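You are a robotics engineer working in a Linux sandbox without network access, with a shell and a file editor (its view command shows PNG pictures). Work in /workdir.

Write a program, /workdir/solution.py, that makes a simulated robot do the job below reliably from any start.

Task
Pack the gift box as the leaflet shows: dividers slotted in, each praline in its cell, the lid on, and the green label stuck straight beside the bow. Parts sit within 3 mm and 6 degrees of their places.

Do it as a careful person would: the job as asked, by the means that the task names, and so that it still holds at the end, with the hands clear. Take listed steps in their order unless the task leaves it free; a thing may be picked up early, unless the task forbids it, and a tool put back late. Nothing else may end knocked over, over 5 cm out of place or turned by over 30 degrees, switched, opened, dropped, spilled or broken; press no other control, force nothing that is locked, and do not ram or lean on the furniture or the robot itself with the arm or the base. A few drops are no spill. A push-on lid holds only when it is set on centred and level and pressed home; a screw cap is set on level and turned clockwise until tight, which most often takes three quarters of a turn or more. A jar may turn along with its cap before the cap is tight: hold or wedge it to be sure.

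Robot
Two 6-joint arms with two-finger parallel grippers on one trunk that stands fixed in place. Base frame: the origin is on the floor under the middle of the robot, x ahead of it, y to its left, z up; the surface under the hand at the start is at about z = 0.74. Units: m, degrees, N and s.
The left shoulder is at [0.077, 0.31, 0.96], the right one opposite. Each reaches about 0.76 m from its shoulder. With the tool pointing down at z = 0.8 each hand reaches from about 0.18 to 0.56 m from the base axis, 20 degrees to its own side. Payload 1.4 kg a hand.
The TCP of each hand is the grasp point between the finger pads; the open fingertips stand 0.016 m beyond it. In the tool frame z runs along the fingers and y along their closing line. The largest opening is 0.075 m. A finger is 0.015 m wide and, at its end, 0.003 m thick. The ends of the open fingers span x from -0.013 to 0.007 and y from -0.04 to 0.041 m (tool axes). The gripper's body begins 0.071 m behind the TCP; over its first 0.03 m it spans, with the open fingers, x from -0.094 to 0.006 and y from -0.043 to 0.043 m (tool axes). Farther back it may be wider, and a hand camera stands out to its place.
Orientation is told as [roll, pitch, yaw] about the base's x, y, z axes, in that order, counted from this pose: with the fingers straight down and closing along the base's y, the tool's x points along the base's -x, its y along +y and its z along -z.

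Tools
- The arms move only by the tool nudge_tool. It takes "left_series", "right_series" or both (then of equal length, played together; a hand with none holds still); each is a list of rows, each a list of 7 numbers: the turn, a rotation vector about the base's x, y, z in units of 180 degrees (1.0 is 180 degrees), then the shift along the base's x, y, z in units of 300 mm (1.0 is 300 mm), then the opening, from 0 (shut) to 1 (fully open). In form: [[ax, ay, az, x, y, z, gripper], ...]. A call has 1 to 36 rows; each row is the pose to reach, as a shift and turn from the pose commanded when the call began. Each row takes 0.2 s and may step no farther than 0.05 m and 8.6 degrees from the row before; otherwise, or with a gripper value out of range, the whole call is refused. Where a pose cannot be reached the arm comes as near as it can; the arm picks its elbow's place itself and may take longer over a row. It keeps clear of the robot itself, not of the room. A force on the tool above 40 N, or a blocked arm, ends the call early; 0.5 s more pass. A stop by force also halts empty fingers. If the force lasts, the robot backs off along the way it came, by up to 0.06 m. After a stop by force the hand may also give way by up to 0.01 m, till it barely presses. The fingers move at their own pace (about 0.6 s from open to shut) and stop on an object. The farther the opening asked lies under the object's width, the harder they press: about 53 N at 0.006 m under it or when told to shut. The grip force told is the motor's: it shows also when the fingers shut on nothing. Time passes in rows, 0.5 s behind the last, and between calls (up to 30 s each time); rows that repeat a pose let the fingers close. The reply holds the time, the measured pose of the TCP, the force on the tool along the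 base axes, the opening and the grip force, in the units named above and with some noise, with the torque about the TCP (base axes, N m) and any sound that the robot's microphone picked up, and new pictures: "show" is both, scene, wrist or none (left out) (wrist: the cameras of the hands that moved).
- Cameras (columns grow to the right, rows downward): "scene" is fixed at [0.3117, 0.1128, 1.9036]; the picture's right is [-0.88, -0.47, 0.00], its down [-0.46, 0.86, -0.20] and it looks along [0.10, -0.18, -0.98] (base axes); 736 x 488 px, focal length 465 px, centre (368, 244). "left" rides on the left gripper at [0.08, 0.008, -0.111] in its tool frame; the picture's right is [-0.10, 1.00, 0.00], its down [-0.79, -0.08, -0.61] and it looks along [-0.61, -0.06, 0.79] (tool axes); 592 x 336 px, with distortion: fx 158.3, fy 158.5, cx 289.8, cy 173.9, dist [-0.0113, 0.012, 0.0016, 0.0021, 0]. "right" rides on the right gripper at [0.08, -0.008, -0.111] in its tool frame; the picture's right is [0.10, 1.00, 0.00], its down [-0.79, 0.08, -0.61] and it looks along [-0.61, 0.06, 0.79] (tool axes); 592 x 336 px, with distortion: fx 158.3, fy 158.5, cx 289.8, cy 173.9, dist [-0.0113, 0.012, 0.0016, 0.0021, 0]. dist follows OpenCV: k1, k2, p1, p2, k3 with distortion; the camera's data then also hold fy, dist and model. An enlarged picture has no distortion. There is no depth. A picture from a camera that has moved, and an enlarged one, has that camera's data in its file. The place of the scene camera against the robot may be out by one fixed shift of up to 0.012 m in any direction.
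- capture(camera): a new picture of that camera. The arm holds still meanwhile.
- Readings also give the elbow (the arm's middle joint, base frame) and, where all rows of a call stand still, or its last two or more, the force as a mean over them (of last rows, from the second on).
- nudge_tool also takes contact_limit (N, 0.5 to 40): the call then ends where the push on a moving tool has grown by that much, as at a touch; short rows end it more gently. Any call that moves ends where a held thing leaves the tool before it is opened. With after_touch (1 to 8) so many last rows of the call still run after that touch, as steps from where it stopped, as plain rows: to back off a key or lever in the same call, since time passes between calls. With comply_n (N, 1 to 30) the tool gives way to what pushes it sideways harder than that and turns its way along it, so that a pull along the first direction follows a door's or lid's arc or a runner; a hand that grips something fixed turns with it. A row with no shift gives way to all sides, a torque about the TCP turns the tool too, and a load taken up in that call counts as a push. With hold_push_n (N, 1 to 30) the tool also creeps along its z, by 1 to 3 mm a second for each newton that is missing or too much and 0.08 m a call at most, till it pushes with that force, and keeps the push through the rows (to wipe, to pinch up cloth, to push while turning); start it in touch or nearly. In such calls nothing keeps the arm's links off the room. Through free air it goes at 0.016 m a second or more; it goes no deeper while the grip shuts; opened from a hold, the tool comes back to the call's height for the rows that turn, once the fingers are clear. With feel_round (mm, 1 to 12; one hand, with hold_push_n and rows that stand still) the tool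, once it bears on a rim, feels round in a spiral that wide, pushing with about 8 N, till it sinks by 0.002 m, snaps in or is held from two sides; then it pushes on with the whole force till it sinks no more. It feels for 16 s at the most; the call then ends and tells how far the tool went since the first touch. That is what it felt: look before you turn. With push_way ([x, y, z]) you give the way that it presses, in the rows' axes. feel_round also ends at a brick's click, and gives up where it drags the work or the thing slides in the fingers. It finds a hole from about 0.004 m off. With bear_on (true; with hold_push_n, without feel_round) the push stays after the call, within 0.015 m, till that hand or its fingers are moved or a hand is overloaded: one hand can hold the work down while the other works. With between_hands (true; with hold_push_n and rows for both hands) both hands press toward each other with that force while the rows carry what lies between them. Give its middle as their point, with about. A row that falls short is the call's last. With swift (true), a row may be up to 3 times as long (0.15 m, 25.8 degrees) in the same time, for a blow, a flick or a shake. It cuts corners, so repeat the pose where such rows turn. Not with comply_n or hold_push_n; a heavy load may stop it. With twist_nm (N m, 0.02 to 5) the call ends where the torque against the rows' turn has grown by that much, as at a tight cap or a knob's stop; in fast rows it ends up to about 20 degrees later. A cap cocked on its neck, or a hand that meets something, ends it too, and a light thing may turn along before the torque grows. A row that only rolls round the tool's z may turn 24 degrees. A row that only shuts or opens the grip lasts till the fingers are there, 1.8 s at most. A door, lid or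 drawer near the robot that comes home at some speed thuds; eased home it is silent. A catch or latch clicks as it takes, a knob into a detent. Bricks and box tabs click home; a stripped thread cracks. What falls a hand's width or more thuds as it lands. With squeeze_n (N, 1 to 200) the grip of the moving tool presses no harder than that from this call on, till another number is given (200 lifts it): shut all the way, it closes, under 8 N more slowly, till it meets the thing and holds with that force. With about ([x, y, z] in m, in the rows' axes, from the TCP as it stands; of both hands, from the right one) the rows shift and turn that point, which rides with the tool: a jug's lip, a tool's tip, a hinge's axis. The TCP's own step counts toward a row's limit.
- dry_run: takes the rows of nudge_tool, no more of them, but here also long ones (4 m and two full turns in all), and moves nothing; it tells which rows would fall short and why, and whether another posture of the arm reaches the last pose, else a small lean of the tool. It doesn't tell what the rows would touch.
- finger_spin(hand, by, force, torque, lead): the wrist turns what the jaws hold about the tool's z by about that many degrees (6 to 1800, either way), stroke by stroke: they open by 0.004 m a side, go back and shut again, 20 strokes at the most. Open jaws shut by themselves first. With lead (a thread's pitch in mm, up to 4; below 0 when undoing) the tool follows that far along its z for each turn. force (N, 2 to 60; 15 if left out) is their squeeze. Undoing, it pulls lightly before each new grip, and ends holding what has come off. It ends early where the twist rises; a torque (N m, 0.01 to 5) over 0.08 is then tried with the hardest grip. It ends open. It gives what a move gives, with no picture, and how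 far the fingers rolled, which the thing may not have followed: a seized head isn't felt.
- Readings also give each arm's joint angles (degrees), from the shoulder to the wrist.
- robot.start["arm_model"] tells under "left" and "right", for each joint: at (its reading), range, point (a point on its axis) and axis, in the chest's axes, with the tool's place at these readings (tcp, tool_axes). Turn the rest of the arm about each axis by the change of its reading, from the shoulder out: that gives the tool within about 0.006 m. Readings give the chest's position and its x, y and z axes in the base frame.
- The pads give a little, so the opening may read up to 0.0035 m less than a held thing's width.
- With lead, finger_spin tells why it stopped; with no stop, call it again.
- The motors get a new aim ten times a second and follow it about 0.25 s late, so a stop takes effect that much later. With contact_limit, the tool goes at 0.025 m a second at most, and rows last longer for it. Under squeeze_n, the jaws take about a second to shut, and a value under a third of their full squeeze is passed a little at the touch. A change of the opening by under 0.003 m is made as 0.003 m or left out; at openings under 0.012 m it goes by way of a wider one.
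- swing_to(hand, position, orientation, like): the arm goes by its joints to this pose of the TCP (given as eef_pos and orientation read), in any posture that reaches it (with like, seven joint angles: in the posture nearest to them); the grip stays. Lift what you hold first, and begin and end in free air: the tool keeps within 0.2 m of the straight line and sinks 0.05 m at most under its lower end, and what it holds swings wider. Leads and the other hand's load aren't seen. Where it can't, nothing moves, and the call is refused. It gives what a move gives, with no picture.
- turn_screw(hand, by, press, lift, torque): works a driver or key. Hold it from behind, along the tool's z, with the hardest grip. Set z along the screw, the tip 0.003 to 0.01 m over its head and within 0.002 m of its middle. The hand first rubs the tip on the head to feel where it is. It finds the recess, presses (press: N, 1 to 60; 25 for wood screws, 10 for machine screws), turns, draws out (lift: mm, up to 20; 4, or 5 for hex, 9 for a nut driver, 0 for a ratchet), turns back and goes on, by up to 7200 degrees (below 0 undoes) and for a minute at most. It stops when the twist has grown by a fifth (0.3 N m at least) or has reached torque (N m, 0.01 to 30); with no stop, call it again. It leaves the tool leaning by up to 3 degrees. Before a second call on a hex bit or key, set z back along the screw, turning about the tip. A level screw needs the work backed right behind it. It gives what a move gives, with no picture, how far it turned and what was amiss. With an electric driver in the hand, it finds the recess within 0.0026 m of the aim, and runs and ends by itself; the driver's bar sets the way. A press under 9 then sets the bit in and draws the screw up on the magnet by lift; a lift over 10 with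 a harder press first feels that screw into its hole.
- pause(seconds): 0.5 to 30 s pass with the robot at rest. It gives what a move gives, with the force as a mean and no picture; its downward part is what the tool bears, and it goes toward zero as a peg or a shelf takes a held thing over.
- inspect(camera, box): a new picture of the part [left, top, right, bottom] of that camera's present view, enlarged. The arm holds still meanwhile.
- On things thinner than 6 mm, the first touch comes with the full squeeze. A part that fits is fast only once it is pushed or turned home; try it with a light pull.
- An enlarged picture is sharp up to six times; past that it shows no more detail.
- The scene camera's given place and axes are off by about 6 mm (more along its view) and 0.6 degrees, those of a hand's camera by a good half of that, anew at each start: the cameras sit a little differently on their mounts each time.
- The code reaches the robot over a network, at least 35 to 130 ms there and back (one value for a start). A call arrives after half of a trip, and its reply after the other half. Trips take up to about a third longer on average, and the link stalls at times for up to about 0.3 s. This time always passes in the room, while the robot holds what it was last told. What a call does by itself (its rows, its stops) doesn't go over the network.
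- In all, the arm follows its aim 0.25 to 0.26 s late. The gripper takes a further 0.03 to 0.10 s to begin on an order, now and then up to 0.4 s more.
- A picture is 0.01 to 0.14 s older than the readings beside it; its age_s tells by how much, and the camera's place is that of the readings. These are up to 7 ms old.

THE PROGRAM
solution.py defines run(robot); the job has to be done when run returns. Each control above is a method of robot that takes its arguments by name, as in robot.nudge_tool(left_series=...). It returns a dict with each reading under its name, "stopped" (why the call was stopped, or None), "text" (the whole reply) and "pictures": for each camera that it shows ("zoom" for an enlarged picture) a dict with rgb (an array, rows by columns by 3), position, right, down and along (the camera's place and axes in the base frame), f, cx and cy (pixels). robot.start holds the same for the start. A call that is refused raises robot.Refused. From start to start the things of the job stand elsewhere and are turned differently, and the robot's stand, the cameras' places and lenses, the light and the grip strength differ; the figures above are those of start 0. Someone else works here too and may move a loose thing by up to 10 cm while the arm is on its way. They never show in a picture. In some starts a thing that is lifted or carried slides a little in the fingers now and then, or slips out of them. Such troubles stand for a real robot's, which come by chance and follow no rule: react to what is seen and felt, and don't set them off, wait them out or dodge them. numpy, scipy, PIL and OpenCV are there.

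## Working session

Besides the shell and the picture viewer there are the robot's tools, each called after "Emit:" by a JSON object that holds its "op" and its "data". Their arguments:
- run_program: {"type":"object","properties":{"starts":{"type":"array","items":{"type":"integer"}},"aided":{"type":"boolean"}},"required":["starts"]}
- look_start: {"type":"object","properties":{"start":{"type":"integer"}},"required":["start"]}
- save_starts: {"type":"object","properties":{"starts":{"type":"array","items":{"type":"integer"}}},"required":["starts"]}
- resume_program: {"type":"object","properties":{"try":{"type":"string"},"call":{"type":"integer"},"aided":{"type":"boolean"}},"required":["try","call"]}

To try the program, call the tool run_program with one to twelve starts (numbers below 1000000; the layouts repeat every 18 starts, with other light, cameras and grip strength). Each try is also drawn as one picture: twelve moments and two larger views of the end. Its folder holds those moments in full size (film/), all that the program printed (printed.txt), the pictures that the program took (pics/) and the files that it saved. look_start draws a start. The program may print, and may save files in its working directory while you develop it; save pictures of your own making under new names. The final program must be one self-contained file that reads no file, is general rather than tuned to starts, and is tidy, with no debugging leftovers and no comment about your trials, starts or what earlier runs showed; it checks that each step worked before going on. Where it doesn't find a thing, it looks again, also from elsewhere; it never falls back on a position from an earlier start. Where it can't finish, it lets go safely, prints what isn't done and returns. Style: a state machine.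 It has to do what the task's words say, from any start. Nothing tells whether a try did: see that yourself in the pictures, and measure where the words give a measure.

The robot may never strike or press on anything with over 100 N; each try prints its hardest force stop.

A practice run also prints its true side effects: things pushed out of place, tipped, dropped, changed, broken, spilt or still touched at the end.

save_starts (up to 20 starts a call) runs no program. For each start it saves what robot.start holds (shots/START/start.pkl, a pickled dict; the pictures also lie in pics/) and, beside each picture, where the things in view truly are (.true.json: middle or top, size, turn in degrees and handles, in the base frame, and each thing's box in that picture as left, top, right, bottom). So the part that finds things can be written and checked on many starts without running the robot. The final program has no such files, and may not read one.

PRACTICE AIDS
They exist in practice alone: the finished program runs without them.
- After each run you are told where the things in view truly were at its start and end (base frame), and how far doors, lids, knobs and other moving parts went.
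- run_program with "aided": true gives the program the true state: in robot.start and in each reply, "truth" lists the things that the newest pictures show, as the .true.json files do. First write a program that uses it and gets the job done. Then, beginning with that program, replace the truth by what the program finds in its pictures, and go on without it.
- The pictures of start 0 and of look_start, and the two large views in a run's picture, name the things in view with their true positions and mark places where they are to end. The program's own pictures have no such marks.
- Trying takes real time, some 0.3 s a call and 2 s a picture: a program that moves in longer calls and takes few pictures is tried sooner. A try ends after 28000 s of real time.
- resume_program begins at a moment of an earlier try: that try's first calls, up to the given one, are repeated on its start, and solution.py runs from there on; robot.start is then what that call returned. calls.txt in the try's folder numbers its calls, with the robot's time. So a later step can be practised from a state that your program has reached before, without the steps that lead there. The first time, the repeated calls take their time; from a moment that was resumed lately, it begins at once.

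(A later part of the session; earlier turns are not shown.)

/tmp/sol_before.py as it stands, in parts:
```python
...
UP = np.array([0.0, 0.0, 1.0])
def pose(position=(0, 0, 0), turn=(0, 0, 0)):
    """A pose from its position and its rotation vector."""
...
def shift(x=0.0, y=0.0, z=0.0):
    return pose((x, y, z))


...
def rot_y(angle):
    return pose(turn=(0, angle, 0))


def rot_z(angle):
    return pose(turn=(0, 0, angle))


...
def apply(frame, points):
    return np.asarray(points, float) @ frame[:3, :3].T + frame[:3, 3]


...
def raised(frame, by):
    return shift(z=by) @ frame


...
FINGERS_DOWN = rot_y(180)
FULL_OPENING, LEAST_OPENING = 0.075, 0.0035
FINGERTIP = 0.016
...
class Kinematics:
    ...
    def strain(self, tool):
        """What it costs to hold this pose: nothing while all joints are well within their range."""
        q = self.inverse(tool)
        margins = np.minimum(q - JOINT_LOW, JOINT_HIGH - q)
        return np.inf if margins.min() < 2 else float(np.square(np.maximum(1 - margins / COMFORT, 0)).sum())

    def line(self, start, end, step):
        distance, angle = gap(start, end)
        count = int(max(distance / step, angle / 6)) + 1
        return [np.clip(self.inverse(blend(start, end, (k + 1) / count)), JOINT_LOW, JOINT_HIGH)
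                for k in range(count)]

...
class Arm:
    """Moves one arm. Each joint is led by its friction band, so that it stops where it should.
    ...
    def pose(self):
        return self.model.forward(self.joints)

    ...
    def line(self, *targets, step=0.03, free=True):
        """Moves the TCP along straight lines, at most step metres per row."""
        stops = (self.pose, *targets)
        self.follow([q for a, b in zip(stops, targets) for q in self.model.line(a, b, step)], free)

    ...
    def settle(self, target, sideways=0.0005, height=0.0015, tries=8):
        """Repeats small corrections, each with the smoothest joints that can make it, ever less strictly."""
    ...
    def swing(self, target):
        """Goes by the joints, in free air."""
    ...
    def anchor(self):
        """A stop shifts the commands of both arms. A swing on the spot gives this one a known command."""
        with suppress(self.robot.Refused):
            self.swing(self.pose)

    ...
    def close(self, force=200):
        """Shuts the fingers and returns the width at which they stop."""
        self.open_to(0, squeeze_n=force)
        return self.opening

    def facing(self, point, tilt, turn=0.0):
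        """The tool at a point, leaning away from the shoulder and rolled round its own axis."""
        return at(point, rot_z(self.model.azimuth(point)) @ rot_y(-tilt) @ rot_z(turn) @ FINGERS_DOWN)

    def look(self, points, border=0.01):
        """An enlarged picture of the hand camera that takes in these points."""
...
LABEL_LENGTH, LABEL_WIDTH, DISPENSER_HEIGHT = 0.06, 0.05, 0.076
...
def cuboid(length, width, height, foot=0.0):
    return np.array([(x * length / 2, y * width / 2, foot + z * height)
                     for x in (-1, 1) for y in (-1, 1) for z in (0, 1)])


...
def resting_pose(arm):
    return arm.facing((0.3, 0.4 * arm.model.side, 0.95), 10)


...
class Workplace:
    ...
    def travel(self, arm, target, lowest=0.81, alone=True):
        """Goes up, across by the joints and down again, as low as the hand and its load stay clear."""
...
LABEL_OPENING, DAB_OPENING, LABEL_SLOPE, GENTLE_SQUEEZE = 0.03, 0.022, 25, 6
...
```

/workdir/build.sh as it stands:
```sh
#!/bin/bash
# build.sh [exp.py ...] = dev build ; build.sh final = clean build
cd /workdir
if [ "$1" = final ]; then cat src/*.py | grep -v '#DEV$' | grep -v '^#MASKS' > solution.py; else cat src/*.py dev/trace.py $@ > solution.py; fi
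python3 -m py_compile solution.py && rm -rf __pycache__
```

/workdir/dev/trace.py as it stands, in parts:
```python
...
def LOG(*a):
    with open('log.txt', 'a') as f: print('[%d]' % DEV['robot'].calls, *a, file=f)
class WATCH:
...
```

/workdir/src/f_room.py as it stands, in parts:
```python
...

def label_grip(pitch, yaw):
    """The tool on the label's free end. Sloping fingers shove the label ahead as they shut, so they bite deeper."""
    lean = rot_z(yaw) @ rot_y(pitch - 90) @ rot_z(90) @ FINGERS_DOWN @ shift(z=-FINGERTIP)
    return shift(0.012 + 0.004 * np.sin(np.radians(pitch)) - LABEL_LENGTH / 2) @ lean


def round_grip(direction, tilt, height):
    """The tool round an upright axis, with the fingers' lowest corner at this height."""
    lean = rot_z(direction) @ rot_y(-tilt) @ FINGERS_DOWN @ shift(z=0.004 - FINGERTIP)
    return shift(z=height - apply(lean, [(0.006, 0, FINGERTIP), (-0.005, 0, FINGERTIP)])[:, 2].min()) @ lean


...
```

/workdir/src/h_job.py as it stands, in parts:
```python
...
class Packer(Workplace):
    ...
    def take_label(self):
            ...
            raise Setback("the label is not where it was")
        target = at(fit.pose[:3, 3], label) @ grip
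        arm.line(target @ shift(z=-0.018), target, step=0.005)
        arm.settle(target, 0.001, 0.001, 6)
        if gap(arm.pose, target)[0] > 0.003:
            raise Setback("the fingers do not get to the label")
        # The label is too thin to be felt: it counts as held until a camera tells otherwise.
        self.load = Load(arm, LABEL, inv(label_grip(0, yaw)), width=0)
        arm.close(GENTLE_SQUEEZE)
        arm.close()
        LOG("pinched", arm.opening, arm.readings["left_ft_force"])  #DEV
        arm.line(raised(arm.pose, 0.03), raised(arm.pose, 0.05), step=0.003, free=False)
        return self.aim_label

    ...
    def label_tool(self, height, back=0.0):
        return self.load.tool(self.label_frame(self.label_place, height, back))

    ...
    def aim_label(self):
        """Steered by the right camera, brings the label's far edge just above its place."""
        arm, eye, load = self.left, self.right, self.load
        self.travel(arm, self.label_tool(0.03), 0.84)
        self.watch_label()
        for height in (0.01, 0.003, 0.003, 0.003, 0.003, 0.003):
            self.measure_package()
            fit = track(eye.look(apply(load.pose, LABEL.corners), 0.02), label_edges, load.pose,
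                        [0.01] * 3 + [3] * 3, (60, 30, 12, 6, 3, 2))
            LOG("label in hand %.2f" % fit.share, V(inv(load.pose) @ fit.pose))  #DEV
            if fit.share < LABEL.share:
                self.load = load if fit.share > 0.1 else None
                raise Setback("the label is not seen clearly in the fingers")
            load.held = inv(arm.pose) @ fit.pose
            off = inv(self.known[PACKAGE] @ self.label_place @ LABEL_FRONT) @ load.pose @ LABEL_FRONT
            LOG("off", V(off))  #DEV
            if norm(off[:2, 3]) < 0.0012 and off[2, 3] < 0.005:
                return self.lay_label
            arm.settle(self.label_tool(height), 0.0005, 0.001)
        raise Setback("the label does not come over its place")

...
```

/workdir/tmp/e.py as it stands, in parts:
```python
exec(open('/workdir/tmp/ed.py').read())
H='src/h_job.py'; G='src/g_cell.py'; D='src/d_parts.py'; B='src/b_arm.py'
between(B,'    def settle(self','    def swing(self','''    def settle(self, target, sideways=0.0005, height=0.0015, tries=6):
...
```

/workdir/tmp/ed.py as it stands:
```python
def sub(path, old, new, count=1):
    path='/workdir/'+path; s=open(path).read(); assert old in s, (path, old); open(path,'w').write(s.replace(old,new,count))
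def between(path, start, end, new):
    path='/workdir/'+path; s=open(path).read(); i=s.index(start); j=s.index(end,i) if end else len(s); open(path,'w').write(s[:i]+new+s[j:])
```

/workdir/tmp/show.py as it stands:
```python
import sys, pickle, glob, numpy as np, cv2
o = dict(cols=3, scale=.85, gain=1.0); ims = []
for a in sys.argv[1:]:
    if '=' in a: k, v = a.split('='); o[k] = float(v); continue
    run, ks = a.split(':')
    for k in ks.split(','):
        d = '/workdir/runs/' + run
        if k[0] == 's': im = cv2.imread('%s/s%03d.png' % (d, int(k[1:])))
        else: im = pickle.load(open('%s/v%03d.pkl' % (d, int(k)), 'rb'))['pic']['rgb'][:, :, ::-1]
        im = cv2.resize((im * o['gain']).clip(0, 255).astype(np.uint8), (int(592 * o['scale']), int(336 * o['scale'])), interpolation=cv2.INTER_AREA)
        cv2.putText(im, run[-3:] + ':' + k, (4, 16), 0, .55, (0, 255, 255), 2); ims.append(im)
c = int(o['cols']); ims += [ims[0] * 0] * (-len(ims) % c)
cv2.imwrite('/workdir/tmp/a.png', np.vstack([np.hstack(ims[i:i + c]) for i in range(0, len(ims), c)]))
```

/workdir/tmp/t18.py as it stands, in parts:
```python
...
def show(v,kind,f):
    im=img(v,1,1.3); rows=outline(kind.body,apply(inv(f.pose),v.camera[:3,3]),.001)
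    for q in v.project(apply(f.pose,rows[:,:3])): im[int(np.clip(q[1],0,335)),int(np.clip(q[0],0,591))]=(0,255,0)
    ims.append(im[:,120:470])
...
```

Emit:
{"op": "resume_program", "data": {"try": "063_start525", "call": 663, "aided": false}}

```text
start 525: the program ran to its end; ended at 1503 s after 21 calls; force stops 0; side effects: gb label is still touched; picture: runs/067_start525/film.png
truly, at the start (base frame, m): praline box middle [0.392, -0.178, 0.756], turned -106.0 degrees; long divider middle [0.469, -0.505, 0.752], turned -114.0 degrees; short divider middle [0.433, -0.38, 0.752], turned -24.0 degrees; short divider middle [0.413, -0.425, 0.752], turned -24.0 degrees; short divider middle [0.393, -0.471, 0.752], turned -24.0 degrees; short divider middle [0.373, -0.517, 0.752], turned -24.0 degrees; short divider middle [0.352, -0.563, 0.752], turned -24.0 degrees; dark dome praline middle [0.488, 0.115, 0.756], turned 54.0 degrees; dark dome praline middle [0.478, 0.056, 0.756], turned -87.0 degrees; white nut praline middle [0.602, 0.215, 0.754], turned -90.0 degrees; white nut praline middle [0.665, 0.145, 0.749], turned -52.0 degrees; square milk praline middle [0.488, 0.216, 0.755], turned -90.0 degrees; square milk praline middle [0.488, 0.159, 0.755], turned -90.0 degrees; pink fluted praline middle [0.545, 0.102, 0.756], turned -90.0 degrees; pink fluted praline middle [0.57, 0.031, 0.756], turned -173.0 degrees; green pistachio praline middle [0.64, 0.085, 0.753], turned 68.0 degrees
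truly, at the end (base frame, m): praline box middle [0.36, -0.159, 0.756], turned 150.0 degrees; long divider middle [0.36, -0.159, 0.753], turned 150.0 degrees; short divider middle [0.428, -0.199, 0.753], turned 60.0 degrees; short divider middle [0.393, -0.179, 0.753], turned 59.0 degrees; short divider middle [0.326, -0.139, 0.753], turned 59.0 degrees; short divider middle [0.292, -0.12, 0.752], turned 59.0 degrees; dark dome praline middle [0.434, -0.226, 0.756], turned 38.0 degrees; dark dome praline middle [0.286, -0.094, 0.755], turned -102.0 degrees; white nut praline middle [0.4, -0.204, 0.754], turned -120.0 degrees; white nut praline middle [0.319, -0.113, 0.754], turned -83.0 degrees; square milk praline middle [0.353, -0.132, 0.755], turned 150.0 degrees; square milk praline middle [0.367, -0.186, 0.755], turned 150.0 degrees; pink fluted praline middle [0.333, -0.166, 0.755], turned -105.0 degrees; pink fluted praline middle [0.387, -0.151, 0.756], turned 171.0 degrees; green pistachio praline middle [0.3, -0.147, 0.755], turned 30.0 degrees; green pistachio praline middle [0.419, -0.171, 0.755], turned -150.0 degrees
```

```bash
cd /workdir; cut -c1-220 runs/067_start525/log.txt; ls runs/067_start525 | grep '^v'  | tr '\n' ' '
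```

```text
[2] begin [348.9, 328.4, 826.8, -87.7, 100.4, -60.9] 0.0291 [0.2, -1.7, 0.3] [-0.03, 0.02, 0.0] 0.0
[2] eye [289.0, 179.6, 842.4, -60.9, 96.6, 42.7]
[7] closed 6 [350.4, 328.9, 830.6, -86.9, 99.8, -61.8] 0.0003 [-0.7, 0.0, 1.0] [-0.01, -0.03, -0.02] 17.1
[10] closed 200 [350.4, 328.9, 830.5, -86.9, 99.8, -61.7] 0.0003 [-1.1, 0.0, 0.7] [-0.04, -0.02, 0.0] 17.8
[13] raised [350.0, 327.8, 835.4, -87.4, 100.1, -61.4] 0.0003 [0.0, 0.1, -2.2] [0.01, -0.05, -0.01] 17.5
[16] raised [349.2, 327.0, 843.3, -87.6, 100.3, -61.4] 0.0003 [-0.3, -0.3, -1.4] [-0.03, -0.06, -0.01] 17.3
[19] raised [348.7, 326.4, 852.0, -87.7, 100.3, -61.4] 0.0003 [-0.3, 0.2, -2.0] [-0.01, -0.02, 0.02] 17.1
v005.pkl v006.pkl v008.pkl v009.pkl v011.pkl v012.pkl v014.pkl v015.pkl v017.pkl v018.pkl v020.pkl v021.pkl 
```

```bash
cd /workdir; tail -22 runs/067_start525/calls.txt | paste - - - -; python tmp/show.py cols=2 scale=1 gain=1.4 067_start525:5,6,8,9,20,21
```

```text
663 1492.2 s nudge_tool	664 1492.2 s capture	665 1492.3 s capture	666 1493.2 s swing_to
667 1495.0 s swing_to	668 1495.0 s inspect	669 1495.2 s inspect	670 1497.4 s nudge_tool
671 1497.5 s inspect	672 1497.6 s inspect	673 1498.4 s nudge_tool	674 1498.5 s inspect
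675 1498.6 s inspect	676 1499.8 s nudge_tool	677 1499.9 s inspect	678 1500.0 s inspect
679 1501.2 s nudge_tool	680 1501.3 s inspect	681 1501.4 s inspect	682 1502.6 s nudge_tool
683 1502.7 s inspect	684 1502.8 s inspect		
```

View /workdir/tmp/a.png

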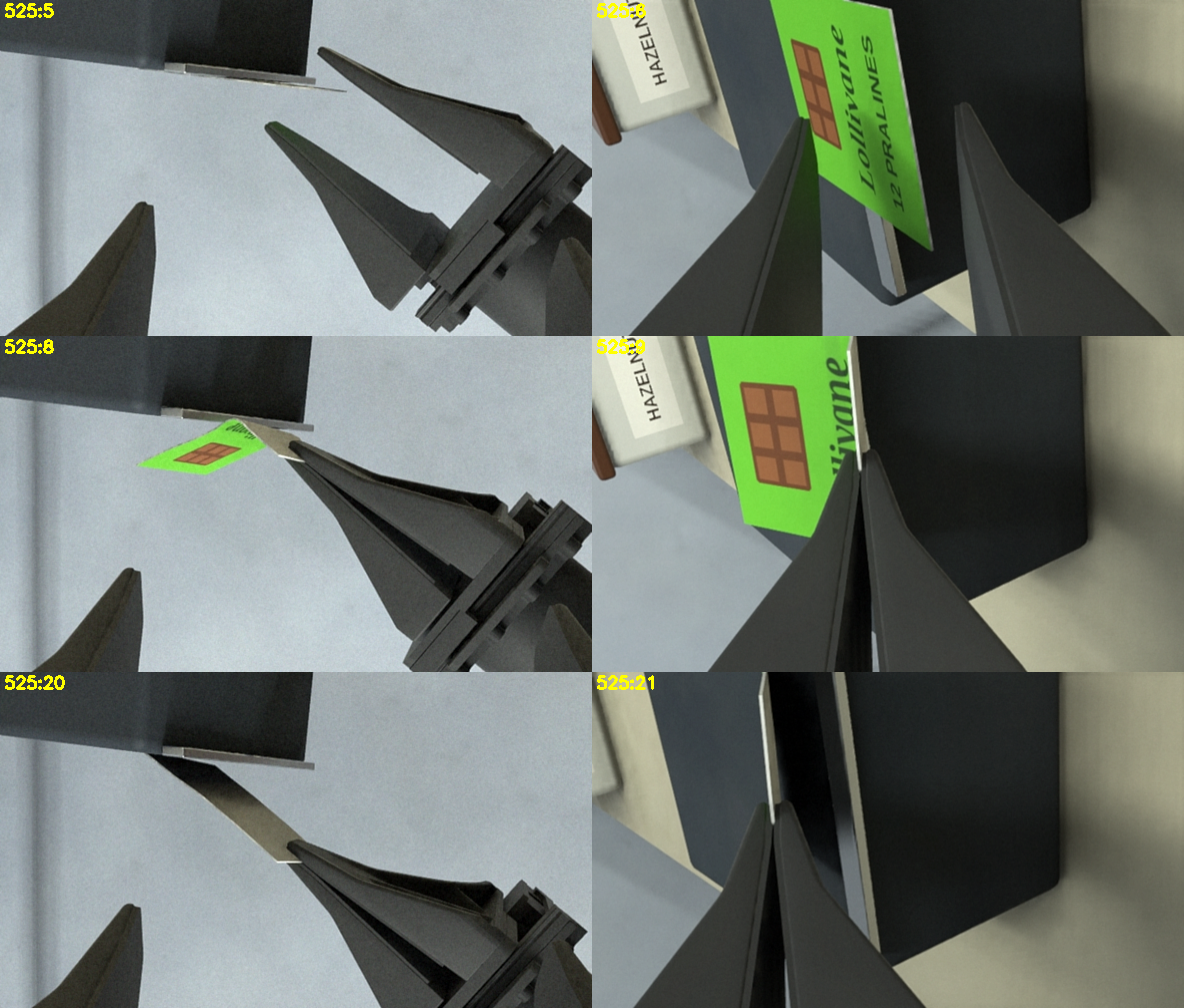

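```bash
cd /workdir; cat > dev/exp_peek.py <<'EOF'
def run(robot):
    robot = WATCH(robot)
    r = dict(robot.start)
    def say(w): LOG(w, r["left_eef_pos"], r["left_orientation"], r["left_opening"], r["left_ft_force"], r["left_torque"], r["left_finger_force"], r["stopped"])
    def go(rows, **k): r.update(robot.nudge_tool(left_series=rows, **k)); say(k)
    def shot(): cv2.imwrite("s%03d.png" % (robot.calls + 1), robot.inspect(camera="left", box=[190, 90, 390, 203])["pictures"]["zoom"]["rgb"][:, :, ::-1])
    say("begin")
    go([[0] * 7], squeeze_n=6); go([[0] * 7], squeeze_n=200); shot()
    go([[0] * 7] * 4); shot()
    go([[0, 0, 0, 0, 0, 0.005 / .3, 0]] * 4); shot()
    go([[0, 0, 0, 0, 0, 0.02 / .3, 0]] * 4); shot()
    go([[0, 0, 0, 0, 0, 0.02 / .3, 0]] * 4); shot()
EOF
./build.sh dev/exp_peek.py
```

```text
(no output)
```

Emit:
{"op": "resume_program", "data": {"try": "063_start525", "call": 663, "aided": false}}

```text
start 525: the program ran to its end; ended at 1501 s after 11 calls; force stops 0; side effects: none; picture: runs/068_start525/film.png
truly, at the start (base frame, m): praline box middle [0.392, -0.178, 0.756], turned -106.0 degrees; long divider middle [0.469, -0.505, 0.752], turned -114.0 degrees; short divider middle [0.433, -0.38, 0.752], turned -24.0 degrees; short divider middle [0.413, -0.425, 0.752], turned -24.0 degrees; short divider middle [0.393, -0.471, 0.752], turned -24.0 degrees; short divider middle [0.373, -0.517, 0.752], turned -24.0 degrees; short divider middle [0.352, -0.563, 0.752], turned -24.0 degrees; dark dome praline middle [0.488, 0.115, 0.756], turned 54.0 degrees; dark dome praline middle [0.478, 0.056, 0.756], turned -87.0 degrees; white nut praline middle [0.602, 0.215, 0.754], turned -90.0 degrees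; white nut praline middle [0.665, 0.145, 0.749], turned -52.0 degrees; square milk praline middle [0.488, 0.216, 0.755], turned -90.0 degrees; square milk praline middle [0.488, 0.159, 0.755], turned -90.0 degrees; pink fluted praline middle [0.545, 0.102, 0.756], turned -90.0 degrees; pink fluted praline middle [0.57, 0.031, 0.756], turned -173.0 degrees; green pistachio praline middle [0.64, 0.085, 0.753], turned 68.0 degrees
truly, at the end (base frame, m): praline box middle [0.36, -0.159, 0.756], turned 150.0 degrees; long divider middle [0.36, -0.159, 0.753], turned 150.0 degrees; short divider middle [0.428, -0.199, 0.753], turned 60.0 degrees; short divider middle [0.393, -0.179, 0.753], turned 59.0 degrees; short divider middle [0.326, -0.139, 0.753], turned 59.0 degrees; short divider middle [0.292, -0.12, 0.752], turned 59.0 degrees; dark dome praline middle [0.434, -0.226, 0.756], turned 38.0 degrees; dark dome praline middle [0.286, -0.094, 0.755], turned -102.0 degrees; white nut praline middle [0.4, -0.204, 0.754], turned -120.0 degrees; white nut praline middle [0.319, -0.113, 0.754], turned -83.0 degrees; square milk praline middle [0.353, -0.132, 0.755], turned 150.0 degrees; square milk praline middle [0.367, -0.186, 0.755], turned 150.0 degrees; pink fluted praline middle [0.333, -0.166, 0.755], turned -105.0 degrees; pink fluted praline middle [0.387, -0.151, 0.756], turned 171.0 degrees; green pistachio praline middle [0.3, -0.147, 0.755], turned 30.0 degrees; green pistachio praline middle [0.419, -0.171, 0.755], turned -150.0 degrees
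```

```bash
cd /workdir; cut -c1-260 runs/068_start525/log.txt; python tmp/show.py cols=3 scale=.7 gain=1.4 067_start525:8,11,14 068_start525:s3,s5,s7,s9,s11
```

```text
[0] begin [0.3489, 0.3284, 0.8268] [-58.7, 4.5, 79.8] 0.0291 [0.2, -1.7, 0.3] [-0.03, 0.02, 0.0] 0.0 None
[1] {'squeeze_n': 6} [0.3474, 0.3278, 0.8254] [-58.3, 5.0, 79.9] 0.0054 [-6.2, 2.3, 4.6] [0.04, -0.02, 0.09] 5.4 None
[2] STOPPED stopped in row 1 (left hand): the held thing left the tool; the commanded pose is now the measured one
[2] TEXT stopped in row 1 (left hand): the held thing left the tool; the commanded pose is now the measured one
[2] {'squeeze_n': 200} [0.3489, 0.3285, 0.8285] [-59.2, 5.0, 79.8] 0.0 [-1.2, 0.7, 1.9] [-0.06, 0.0, 0.01] 39.5 stopped in row 1 (left hand): the held thing left the tool; the commanded pose is now the measured one
[4] {} [0.3488, 0.3288, 0.8286] [-59.2, 5.0, 79.9] 0.0 [0.4, 0.3, 0.4] [0.01, 0.01, -0.01] 39.2 None
[6] {} [0.349, 0.3288, 0.833] [-59.4, 4.9, 79.9] 0.0 [0.5, 0.4, -1.8] [0.0, -0.01, 0.0] 39.4 None
[8] {} [0.3472, 0.3262, 0.8518] [-59.1, 5.1, 79.7] 0.0 [0.5, 1.4, -1.7] [0.05, -0.03, -0.01] 39.5 None
[10] {} [0.3475, 0.3263, 0.8722] [-59.3, 4.9, 79.7] 0.0 [0.3, 0.1, -0.9] [0.0, -0.06, -0.02] 39.3 None
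```

View /workdir/tmp/a.png

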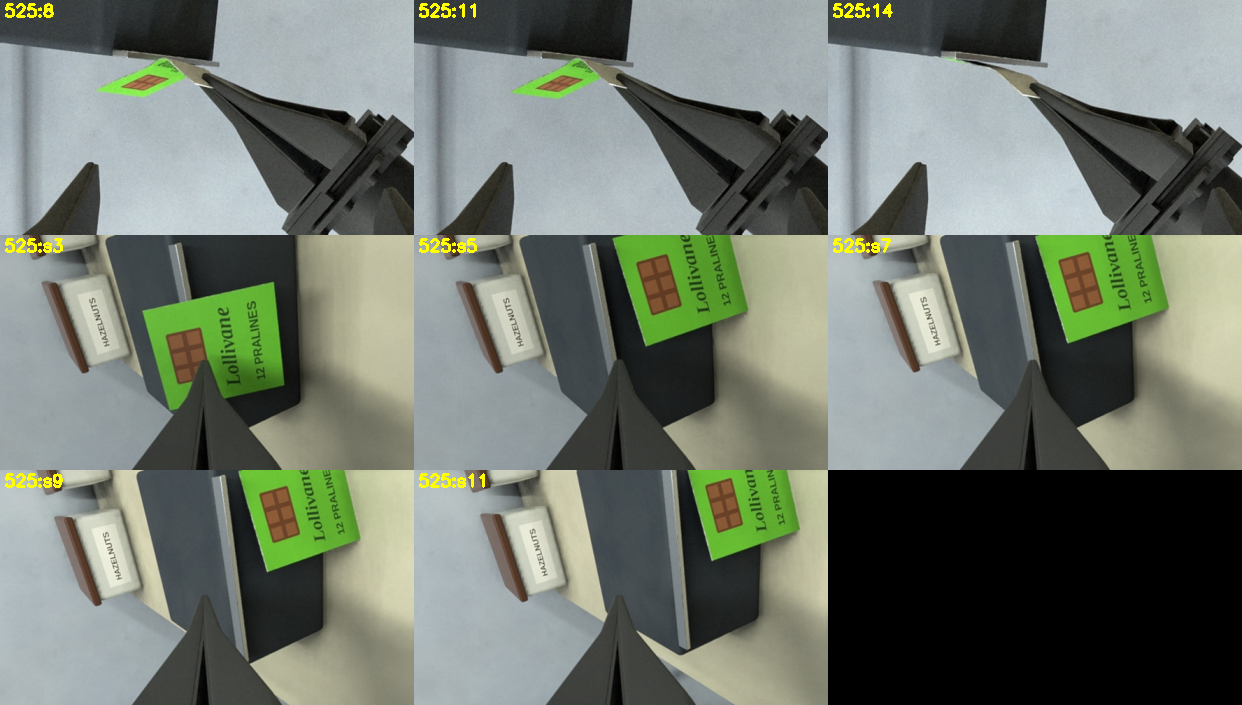

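```bash
cd /workdir; cat > dev/exp_pinch.py <<'EOF'
def run(robot):
    robot = WATCH(robot)
    lines = open('/workdir/dev/variants.txt').read().split('\n'); open('/workdir/dev/variants.txt', 'w').write('\n'.join(lines[1:]))
    dx, dz, mode = lines[0].split(); dx, dz = float(dx) / 1e3, float(dz) / 1e3
    r = dict(robot.start); r["pictures"] = {n: robot.capture(camera=n)["pictures"][n] for n in ("left", "right")}
    left, right = Arm(robot, r, "left"), Arm(robot, r, "right")
    P = left.pose; h = P[:3, 2] * (1, 1, 0); h /= norm(h); left.grip = 0.03 / FULL_OPENING
    def say(w):
        d = (left.pose - P)[:3, 3] * 1e3
        LOG(w, "dx %.1f dz %.1f" % (d @ h, d[2]), left.opening, r["left_ft_force"], r["left_finger_force"])
    tip = apply(left.reading, (0, 0, 0.012))
    eye = right.facing(tip, 70) @ shift(0.035, 0, -0.16)
    while np.isinf(right.model.strain(eye)): eye = eye @ shift(z=-0.01)
    right.swing(resting_pose(right)); right.swing(eye)
    left.anchor(); target = pose(h * dx + UP * dz) @ P
    left.line(target @ shift(z=-0.012), step=0.005); left.line(target, step=0.005); left.settle(target, 0.001, 0.001, 6)
    say("variant " + lines[0])
    def shot(): right.look(tip + cuboid(0.04, 0.04, 0.02), 0.005)
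    shot()
    try:
        if mode != 'fast': left.close(GENTLE_SQUEEZE); say("gentle")
        left.close(); say("full"); shot()
        left.line(raised(left.pose, 0.03), step=0.003, free=False); say("raised")
    except Setback as e: LOG("SETBACK", e)
    tip = tip + UP * 0.025; shot()
EOF
printf '0 4 g\n0 6.5 g\n3 4 g\n0 2 g\n' > dev/variants.txt; ./build.sh dev/exp_pinch.py
cat > tmp/pv.sh <<'EOF'
#!/bin/bash
cd /workdir; args=""
for r in "$@"; do d=$(ls -d runs/${r}_start*); grep -v "settle\|TEXT" $d/log.txt | cut -c1-110; args="$args $(basename $d):$(ls $d | grep '^v[0-9]' | sed 's/v0*//; s/.pkl//' | tail -3 | paste -sd,)"; done
python tmp/show.py cols=3 scale=.6 gain=1.4 $args
EOF
chmod +x tmp/pv.sh
```

```text
(no output)
```

Emit:
{"op": "resume_program", "data": {"try": "063_start525", "call": 663}}

```text
start 525: the program ran to its end; ended at 1512 s after 17 calls; force stops 0; side effects: gb label is still touched; picture: runs/069_start525/film.png
truly, at the start (base frame, m): praline box middle [0.392, -0.178, 0.756], turned -106.0 degrees; long divider middle [0.469, -0.505, 0.752], turned -114.0 degrees; short divider middle [0.433, -0.38, 0.752], turned -24.0 degrees; short divider middle [0.413, -0.425, 0.752], turned -24.0 degrees; short divider middle [0.393, -0.471, 0.752], turned -24.0 degrees; short divider middle [0.373, -0.517, 0.752], turned -24.0 degrees; short divider middle [0.352, -0.563, 0.752], turned -24.0 degrees; dark dome praline middle [0.488, 0.115, 0.756], turned 54.0 degrees; dark dome praline middle [0.478, 0.056, 0.756], turned -87.0 degrees; white nut praline middle [0.602, 0.215, 0.754], turned -90.0 degrees; white nut praline middle [0.665, 0.145, 0.749], turned -52.0 degrees; square milk praline middle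 [0.488, 0.216, 0.755], turned -90.0 degrees; square milk praline middle [0.488, 0.159, 0.755], turned -90.0 degrees; pink fluted praline middle [0.545, 0.102, 0.756], turned -90.0 degrees; pink fluted praline middle [0.57, 0.031, 0.756], turned -173.0 degrees; green pistachio praline middle [0.64, 0.085, 0.753], turned 68.0 degrees
truly, at the end (base frame, m): praline box middle [0.36, -0.159, 0.756], turned 150.0 degrees; long divider middle [0.36, -0.159, 0.753], turned 150.0 degrees; short divider middle [0.428, -0.199, 0.753], turned 60.0 degrees; short divider middle [0.393, -0.179, 0.753], turned 59.0 degrees; short divider middle [0.326, -0.139, 0.753], turned 59.0 degrees; short divider middle [0.292, -0.12, 0.752], turned 59.0 degrees; dark dome praline middle [0.434, -0.226, 0.756], turned 38.0 degrees; dark dome praline middle [0.286, -0.094, 0.755], turned -102.0 degrees; white nut praline middle [0.4, -0.204, 0.754], turned -120.0 degrees; white nut praline middle [0.319, -0.113, 0.754], turned -83.0 degrees; square milk praline middle [0.353, -0.132, 0.755], turned 150.0 degrees; square milk praline middle [0.367, -0.186, 0.755], turned 150.0 degrees; pink fluted praline middle [0.333, -0.166, 0.755], turned -105.0 degrees; pink fluted praline middle [0.387, -0.151, 0.756], turned 171.0 degrees; green pistachio praline middle [0.3, -0.147, 0.755], turned 30.0 degrees; green pistachio praline middle [0.419, -0.171, 0.755], turned -150.0 degrees
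```

Emit:
{"op": "resume_program", "data": {"try": "063_start525", "call": 663}}

```text
start 525: the program ran to its end; ended at 1511 s after 16 calls; force stops 0; side effects: gb label is still touched; picture: runs/070_start525/film.png
truly, at the start (base frame, m): praline box middle [0.392, -0.178, 0.756], turned -106.0 degrees; long divider middle [0.469, -0.505, 0.752], turned -114.0 degrees; short divider middle [0.433, -0.38, 0.752], turned -24.0 degrees; short divider middle [0.413, -0.425, 0.752], turned -24.0 degrees; short divider middle [0.393, -0.471, 0.752], turned -24.0 degrees; short divider middle [0.373, -0.517, 0.752], turned -24.0 degrees; short divider middle [0.352, -0.563, 0.752], turned -24.0 degrees; dark dome praline middle [0.488, 0.115, 0.756], turned 54.0 degrees; dark dome praline middle [0.478, 0.056, 0.756], turned -87.0 degrees; white nut praline middle [0.602, 0.215, 0.754], turned -90.0 degrees; white nut praline middle [0.665, 0.145, 0.749], turned -52.0 degrees; square milk praline middle [0.488, 0.216, 0.755], turned -90.0 degrees; square milk praline middle [0.488, 0.159, 0.755], turned -90.0 degrees; pink fluted praline middle [0.545, 0.102, 0.756], turned -90.0 degrees; pink fluted praline middle [0.57, 0.031, 0.756], turned -173.0 degrees; green pistachio praline middle [0.64, 0.085, 0.753], turned 68.0 degrees
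truly, at the end (base frame, m): praline box middle [0.36, -0.159, 0.756], turned 150.0 degrees; long divider middle [0.36, -0.159, 0.753], turned 150.0 degrees; short divider middle [0.428, -0.199, 0.753], turned 60.0 degrees; short divider middle [0.393, -0.179, 0.753], turned 59.0 degrees; short divider middle [0.326, -0.139, 0.753], turned 59.0 degrees; short divider middle [0.292, -0.12, 0.752], turned 59.0 degrees; dark dome praline middle [0.434, -0.226, 0.756], turned 38.0 degrees; dark dome praline middle [0.286, -0.094, 0.755], turned -102.0 degrees; white nut praline middle [0.4, -0.204, 0.754], turned -120.0 degrees; white nut praline middle [0.319, -0.113, 0.754], turned -83.0 degrees; square milk praline middle [0.353, -0.132, 0.755], turned 150.0 degrees; square milk praline middle [0.367, -0.186, 0.755], turned 150.0 degrees; pink fluted praline middle [0.333, -0.166, 0.755], turned -105.0 degrees; pink fluted praline middle [0.387, -0.151, 0.756], turned 171.0 degrees; green pistachio praline middle [0.3, -0.147, 0.755], turned 30.0 degrees; green pistachio praline middle [0.419, -0.171, 0.755], turned -150.0 degrees
```

Emit:
{"op": "resume_program", "data": {"try": "063_start525", "call": 663}}

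```text
start 525: the program ran to its end; ended at 1511 s after 16 calls; force stops 0; side effects: gb label is still touched; picture: runs/071_start525/film.png
truly, at the start (base frame, m): praline box middle [0.392, -0.178, 0.756], turned -106.0 degrees; long divider middle [0.469, -0.505, 0.752], turned -114.0 degrees; short divider middle [0.433, -0.38, 0.752], turned -24.0 degrees; short divider middle [0.413, -0.425, 0.752], turned -24.0 degrees; short divider middle [0.393, -0.471, 0.752], turned -24.0 degrees; short divider middle [0.373, -0.517, 0.752], turned -24.0 degrees; short divider middle [0.352, -0.563, 0.752], turned -24.0 degrees; dark dome praline middle [0.488, 0.115, 0.756], turned 54.0 degrees; dark dome praline middle [0.478, 0.056, 0.756], turned -87.0 degrees; white nut praline middle [0.602, 0.215, 0.754], turned -90.0 degrees; white nut praline middle [0.665, 0.145, 0.749], turned -52.0 degrees; square milk praline middle [0.488, 0.216, 0.755], turned -90.0 degrees; square milk praline middle [0.488, 0.159, 0.755], turned -90.0 degrees; pink fluted praline middle [0.545, 0.102, 0.756], turned -90.0 degrees; pink fluted praline middle [0.57, 0.031, 0.756], turned -173.0 degrees; green pistachio praline middle [0.64, 0.085, 0.753], turned 68.0 degrees
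truly, at the end (base frame, m): praline box middle [0.36, -0.159, 0.756], turned 150.0 degrees; long divider middle [0.36, -0.159, 0.753], turned 150.0 degrees; short divider middle [0.428, -0.199, 0.753], turned 60.0 degrees; short divider middle [0.393, -0.179, 0.753], turned 59.0 degrees; short divider middle [0.326, -0.139, 0.753], turned 59.0 degrees; short divider middle [0.292, -0.12, 0.752], turned 59.0 degrees; dark dome praline middle [0.434, -0.226, 0.756], turned 38.0 degrees; dark dome praline middle [0.286, -0.094, 0.755], turned -102.0 degrees; white nut praline middle [0.4, -0.204, 0.754], turned -120.0 degrees; white nut praline middle [0.319, -0.113, 0.754], turned -83.0 degrees; square milk praline middle [0.353, -0.132, 0.755], turned 150.0 degrees; square milk praline middle [0.367, -0.186, 0.755], turned 150.0 degrees; pink fluted praline middle [0.333, -0.166, 0.755], turned -105.0 degrees; pink fluted praline middle [0.387, -0.151, 0.756], turned 171.0 degrees; green pistachio praline middle [0.3, -0.147, 0.755], turned 30.0 degrees; green pistachio praline middle [0.419, -0.171, 0.755], turned -150.0 degrees
```

Emit:
{"op": "resume_program", "data": {"try": "063_start525", "call": 663}}

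```text
start 525: the program ran to its end; ended at 1510 s after 16 calls; force stops 0; side effects: gb label is still touched; picture: runs/072_start525/film.png
truly, at the start (base frame, m): praline box middle [0.392, -0.178, 0.756], turned -106.0 degrees; long divider middle [0.469, -0.505, 0.752], turned -114.0 degrees; short divider middle [0.433, -0.38, 0.752], turned -24.0 degrees; short divider middle [0.413, -0.425, 0.752], turned -24.0 degrees; short divider middle [0.393, -0.471, 0.752], turned -24.0 degrees; short divider middle [0.373, -0.517, 0.752], turned -24.0 degrees; short divider middle [0.352, -0.563, 0.752], turned -24.0 degrees; dark dome praline middle [0.488, 0.115, 0.756], turned 54.0 degrees; dark dome praline middle [0.478, 0.056, 0.756], turned -87.0 degrees; white nut praline middle [0.602, 0.215, 0.754], turned -90.0 degrees; white nut praline middle [0.665, 0.145, 0.749], turned -52.0 degrees; square milk praline middle [0.488, 0.216, 0.755], turned -90.0 degrees; square milk praline middle [0.488, 0.159, 0.755], turned -90.0 degrees; pink fluted praline middle [0.545, 0.102, 0.756], turned -90.0 degrees; pink fluted praline middle [0.57, 0.031, 0.756], turned -173.0 degrees; green pistachio praline middle [0.64, 0.085, 0.753], turned 68.0 degrees
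truly, at the end (base frame, m): praline box middle [0.36, -0.159, 0.756], turned 150.0 degrees; long divider middle [0.36, -0.159, 0.753], turned 150.0 degrees; short divider middle [0.428, -0.199, 0.753], turned 60.0 degrees; short divider middle [0.393, -0.179, 0.753], turned 59.0 degrees; short divider middle [0.326, -0.139, 0.753], turned 59.0 degrees; short divider middle [0.292, -0.12, 0.752], turned 59.0 degrees; dark dome praline middle [0.434, -0.226, 0.756], turned 38.0 degrees; dark dome praline middle [0.286, -0.094, 0.755], turned -102.0 degrees; white nut praline middle [0.4, -0.204, 0.754], turned -120.0 degrees; white nut praline middle [0.319, -0.113, 0.754], turned -83.0 degrees; square milk praline middle [0.353, -0.132, 0.755], turned 150.0 degrees; square milk praline middle [0.367, -0.186, 0.755], turned 150.0 degrees; pink fluted praline middle [0.333, -0.166, 0.755], turned -105.0 degrees; pink fluted praline middle [0.387, -0.151, 0.756], turned 171.0 degrees; green pistachio praline middle [0.3, -0.147, 0.755], turned 30.0 degrees; green pistachio praline middle [0.419, -0.171, 0.755], turned -150.0 degrees
```

```bash
cd /workdir; tmp/pv.sh 069 070 071 072
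```

```text
[11] variant 0 4 g dx 0.7 dz 5.3 0.0291 [-0.6, 0.0, 1.1] 0.1
[13] gentle dx 0.6 dz 5.0 0.0003 [-0.2, 0.5, 1.9] 45.5
[14] full dx 0.6 dz 5.0 0.0003 [-0.7, -0.5, 1.5] 45.4
[16] raised dx -0.0 dz 36.7 0.0003 [-0.7, -0.5, 1.5] 45.4
[10] variant 0 6.5 g dx -0.3 dz 6.2 0.0291 [-0.3, 0.5, 0.3] 0.0
[12] gentle dx -2.0 dz 6.6 0.0003 [-0.4, 0.9, -0.8] 29.2
[13] full dx -1.9 dz 6.6 0.0003 [-1.6, -0.3, -0.4] 28.8
[15] raised dx -2.2 dz 36.9 0.0003 [0.5, 0.2, 1.3] 28.9
[10] variant 3 4 g dx 3.1 dz 4.6 0.0291 [0.2, -0.3, -0.8] 0.0
[12] gentle dx 2.0 dz 4.7 0.0003 [-0.1, 1.5, -1.1] 33.8
[13] full dx 2.0 dz 4.7 0.0003 [-0.6, 0.9, 0.0] 33.5
[15] raised dx 0.9 dz 35.1 0.0003 [-1.1, 0.2, -0.3] 33.2
[10] variant 0 2 g dx 0.2 dz 2.8 0.0291 [-0.5, -0.6, 1.0] 0.1
[12] gentle dx 0.7 dz 4.0 0.0003 [0.1, 1.5, 0.6] 23.7
[13] full dx 0.7 dz 4.0 0.0003 [-0.5, 0.7, -0.4] 23.8
[15] raised dx -0.2 dz 34.4 0.0003 [-0.6, -0.1, -0.2] 23.5
```

View /workdir/tmp/a.png

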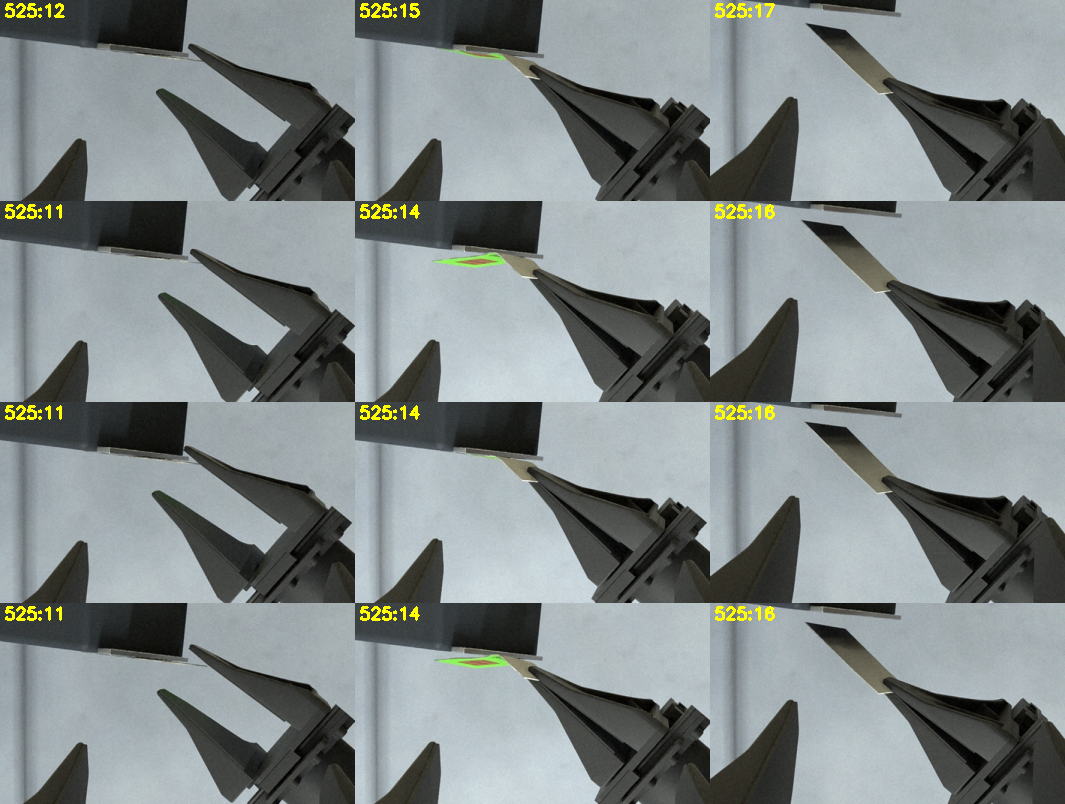

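```bash
cd /workdir; cat > tmp/e1.py <<'EOF'
exec(open('tmp/ed.py').read())
between('src/f_room.py','def label_grip','def round_grip','''def label_grip(pitch, yaw):
    """The tool on the label's free end. Sloping fingers aim at the line where it bends, and so lie higher."""
    lean = rot_z(yaw) @ rot_y(pitch - 90) @ rot_z(90) @ FINGERS_DOWN @ shift(z=-FINGERTIP)
    slope = np.radians(pitch)
    return shift(0.012 + 0.006 * np.sin(slope) - LABEL_LENGTH / 2, 0, 0.007 * np.tan(slope)) @ lean


''')
sub('src/h_job.py','''        arm.close(GENTLE_SQUEEZE)
        arm.close()
''','''        if arm.close(GENTLE_SQUEEZE) > 0.002:
            # The label is wedged askew between the fingers, and a hard squeeze would shoot it out.
            LOG("wedged", arm.opening)  #DEV
            arm.line(raised(arm.pose, 0.004), step=0.002, free=False)
        arm.close()
''')
EOF
python tmp/e1.py
cat > dev/exp_peek.py <<'EOF'
def run(robot):
    robot = WATCH(robot)
    r = dict(robot.start)
    def say(w): LOG(w, r["left_eef_pos"], r["left_orientation"], r["left_opening"], r["left_ft_force"], r["left_torque"], r["left_finger_force"], r["stopped"])
    def go(rows, **k): r.update(robot.nudge_tool(left_series=rows, **k)); say(k)
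    def shot(): cv2.imwrite("s%03d.png" % (robot.calls + 1), robot.inspect(camera="left", box=[190, 90, 390, 203])["pictures"]["zoom"]["rgb"][:, :, ::-1])
    say("begin")
    go([[0] * 7], squeeze_n=6)
    go([[0, 0, 0, 0, 0, z / 300, 0] for z in (3, 5, 7, 7, 7, 4)])
    go([[0] * 7], squeeze_n=200); shot()
    go([[0, 0, 0, 0, 0, z / 300, 0] for z in range(3, 40, 3)]); shot()
EOF
./build.sh dev/exp_peek.py
```

```text
(no output)
```

Emit:
{"op": "resume_program", "data": {"try": "063_start525", "call": 663}}

```text
start 525: the program ran to its end; ended at 1500 s after 6 calls; force stops 0; side effects: gb label is still touched; picture: runs/073_start525/film.png
truly, at the start (base frame, m): praline box middle [0.392, -0.178, 0.756], turned -106.0 degrees; long divider middle [0.469, -0.505, 0.752], turned -114.0 degrees; short divider middle [0.433, -0.38, 0.752], turned -24.0 degrees; short divider middle [0.413, -0.425, 0.752], turned -24.0 degrees; short divider middle [0.393, -0.471, 0.752], turned -24.0 degrees; short divider middle [0.373, -0.517, 0.752], turned -24.0 degrees; short divider middle [0.352, -0.563, 0.752], turned -24.0 degrees; dark dome praline middle [0.488, 0.115, 0.756], turned 54.0 degrees; dark dome praline middle [0.478, 0.056, 0.756], turned -87.0 degrees; white nut praline middle [0.602, 0.215, 0.754], turned -90.0 degrees; white nut praline middle [0.665, 0.145, 0.749], turned -52.0 degrees; square milk praline middle [0.488, 0.216, 0.755], turned -90.0 degrees; square milk praline middle [0.488, 0.159, 0.755], turned -90.0 degrees; pink fluted praline middle [0.545, 0.102, 0.756], turned -90.0 degrees; pink fluted praline middle [0.57, 0.031, 0.756], turned -173.0 degrees; green pistachio praline middle [0.64, 0.085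, 0.753], turned 68.0 degrees
truly, at the end (base frame, m): praline box middle [0.36, -0.159, 0.756], turned 150.0 degrees; long divider middle [0.36, -0.159, 0.753], turned 150.0 degrees; short divider middle [0.428, -0.199, 0.753], turned 60.0 degrees; short divider middle [0.393, -0.179, 0.753], turned 59.0 degrees; short divider middle [0.326, -0.139, 0.753], turned 59.0 degrees; short divider middle [0.292, -0.12, 0.752], turned 59.0 degrees; dark dome praline middle [0.434, -0.226, 0.756], turned 38.0 degrees; dark dome praline middle [0.286, -0.094, 0.755], turned -102.0 degrees; white nut praline middle [0.4, -0.204, 0.754], turned -120.0 degrees; white nut praline middle [0.319, -0.113, 0.754], turned -83.0 degrees; square milk praline middle [0.353, -0.132, 0.755], turned 150.0 degrees; square milk praline middle [0.367, -0.186, 0.755], turned 150.0 degrees; pink fluted praline middle [0.333, -0.166, 0.755], turned -105.0 degrees; pink fluted praline middle [0.387, -0.151, 0.756], turned 171.0 degrees; green pistachio praline middle [0.3, -0.147, 0.755], turned 30.0 degrees; green pistachio praline middle [0.419, -0.171, 0.755], turned -150.0 degrees
```

```bash
cd /workdir; cut -c1-200 runs/073_start525/log.txt; python tmp/show.py cols=2 scale=.6 gain=1.4 073_start525:s4,s6; ./build.sh
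```

```text
[0] begin [0.3489, 0.3284, 0.8268] [-58.7, 4.5, 79.8] 0.0291 [0.2, -1.7, 0.3] [-0.03, 0.02, 0.0] 0.0 None
[1] {'squeeze_n': 6} [0.3474, 0.3278, 0.8254] [-58.3, 5.0, 79.9] 0.0054 [-6.2, 2.3, 4.6] [0.04, -0.02, 0.09] 5.4 None
[2] {} [0.3497, 0.3281, 0.8314] [-58.7, 5.5, 80.3] 0.0003 [-1.3, 1.1, 2.2] [-0.23, -0.01, 0.06] 36.6 None
[3] {'squeeze_n': 200} [0.3497, 0.3281, 0.8313] [-58.6, 5.5, 80.3] 0.0003 [-1.2, 1.1, 3.2] [-0.24, -0.01, 0.03] 37.3 None
[5] {} [0.3472, 0.3262, 0.8669] [-58.8, 4.8, 79.9] 0.0003 [0.3, -0.2, -1.8] [0.0, -0.02, 0.01] 36.6 None
```

View /workdir/tmp/a.png

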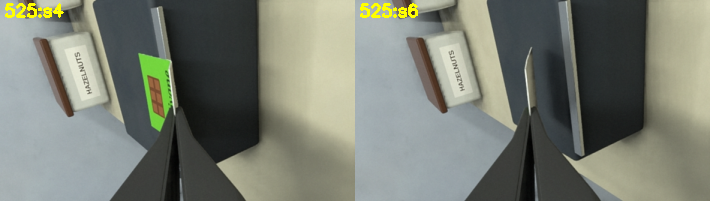

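```bash
cd /workdir; cat > tmp/e1.py <<'EOF'
exec(open('tmp/ed.py').read())
sub('src/h_job.py','self.travel(arm, self.label_tool(0.03), 0.84)','self.travel(arm, self.label_tool(0.03), 0.87)')
EOF
python tmp/e1.py; ./build.sh
find runs/064* -name 't[0-9]*.jpg' -delete; find runs/064* -name 'v[0-9]*.pkl' -delete; rm -rf runs/064*/pics
```

```text
(no output)
```

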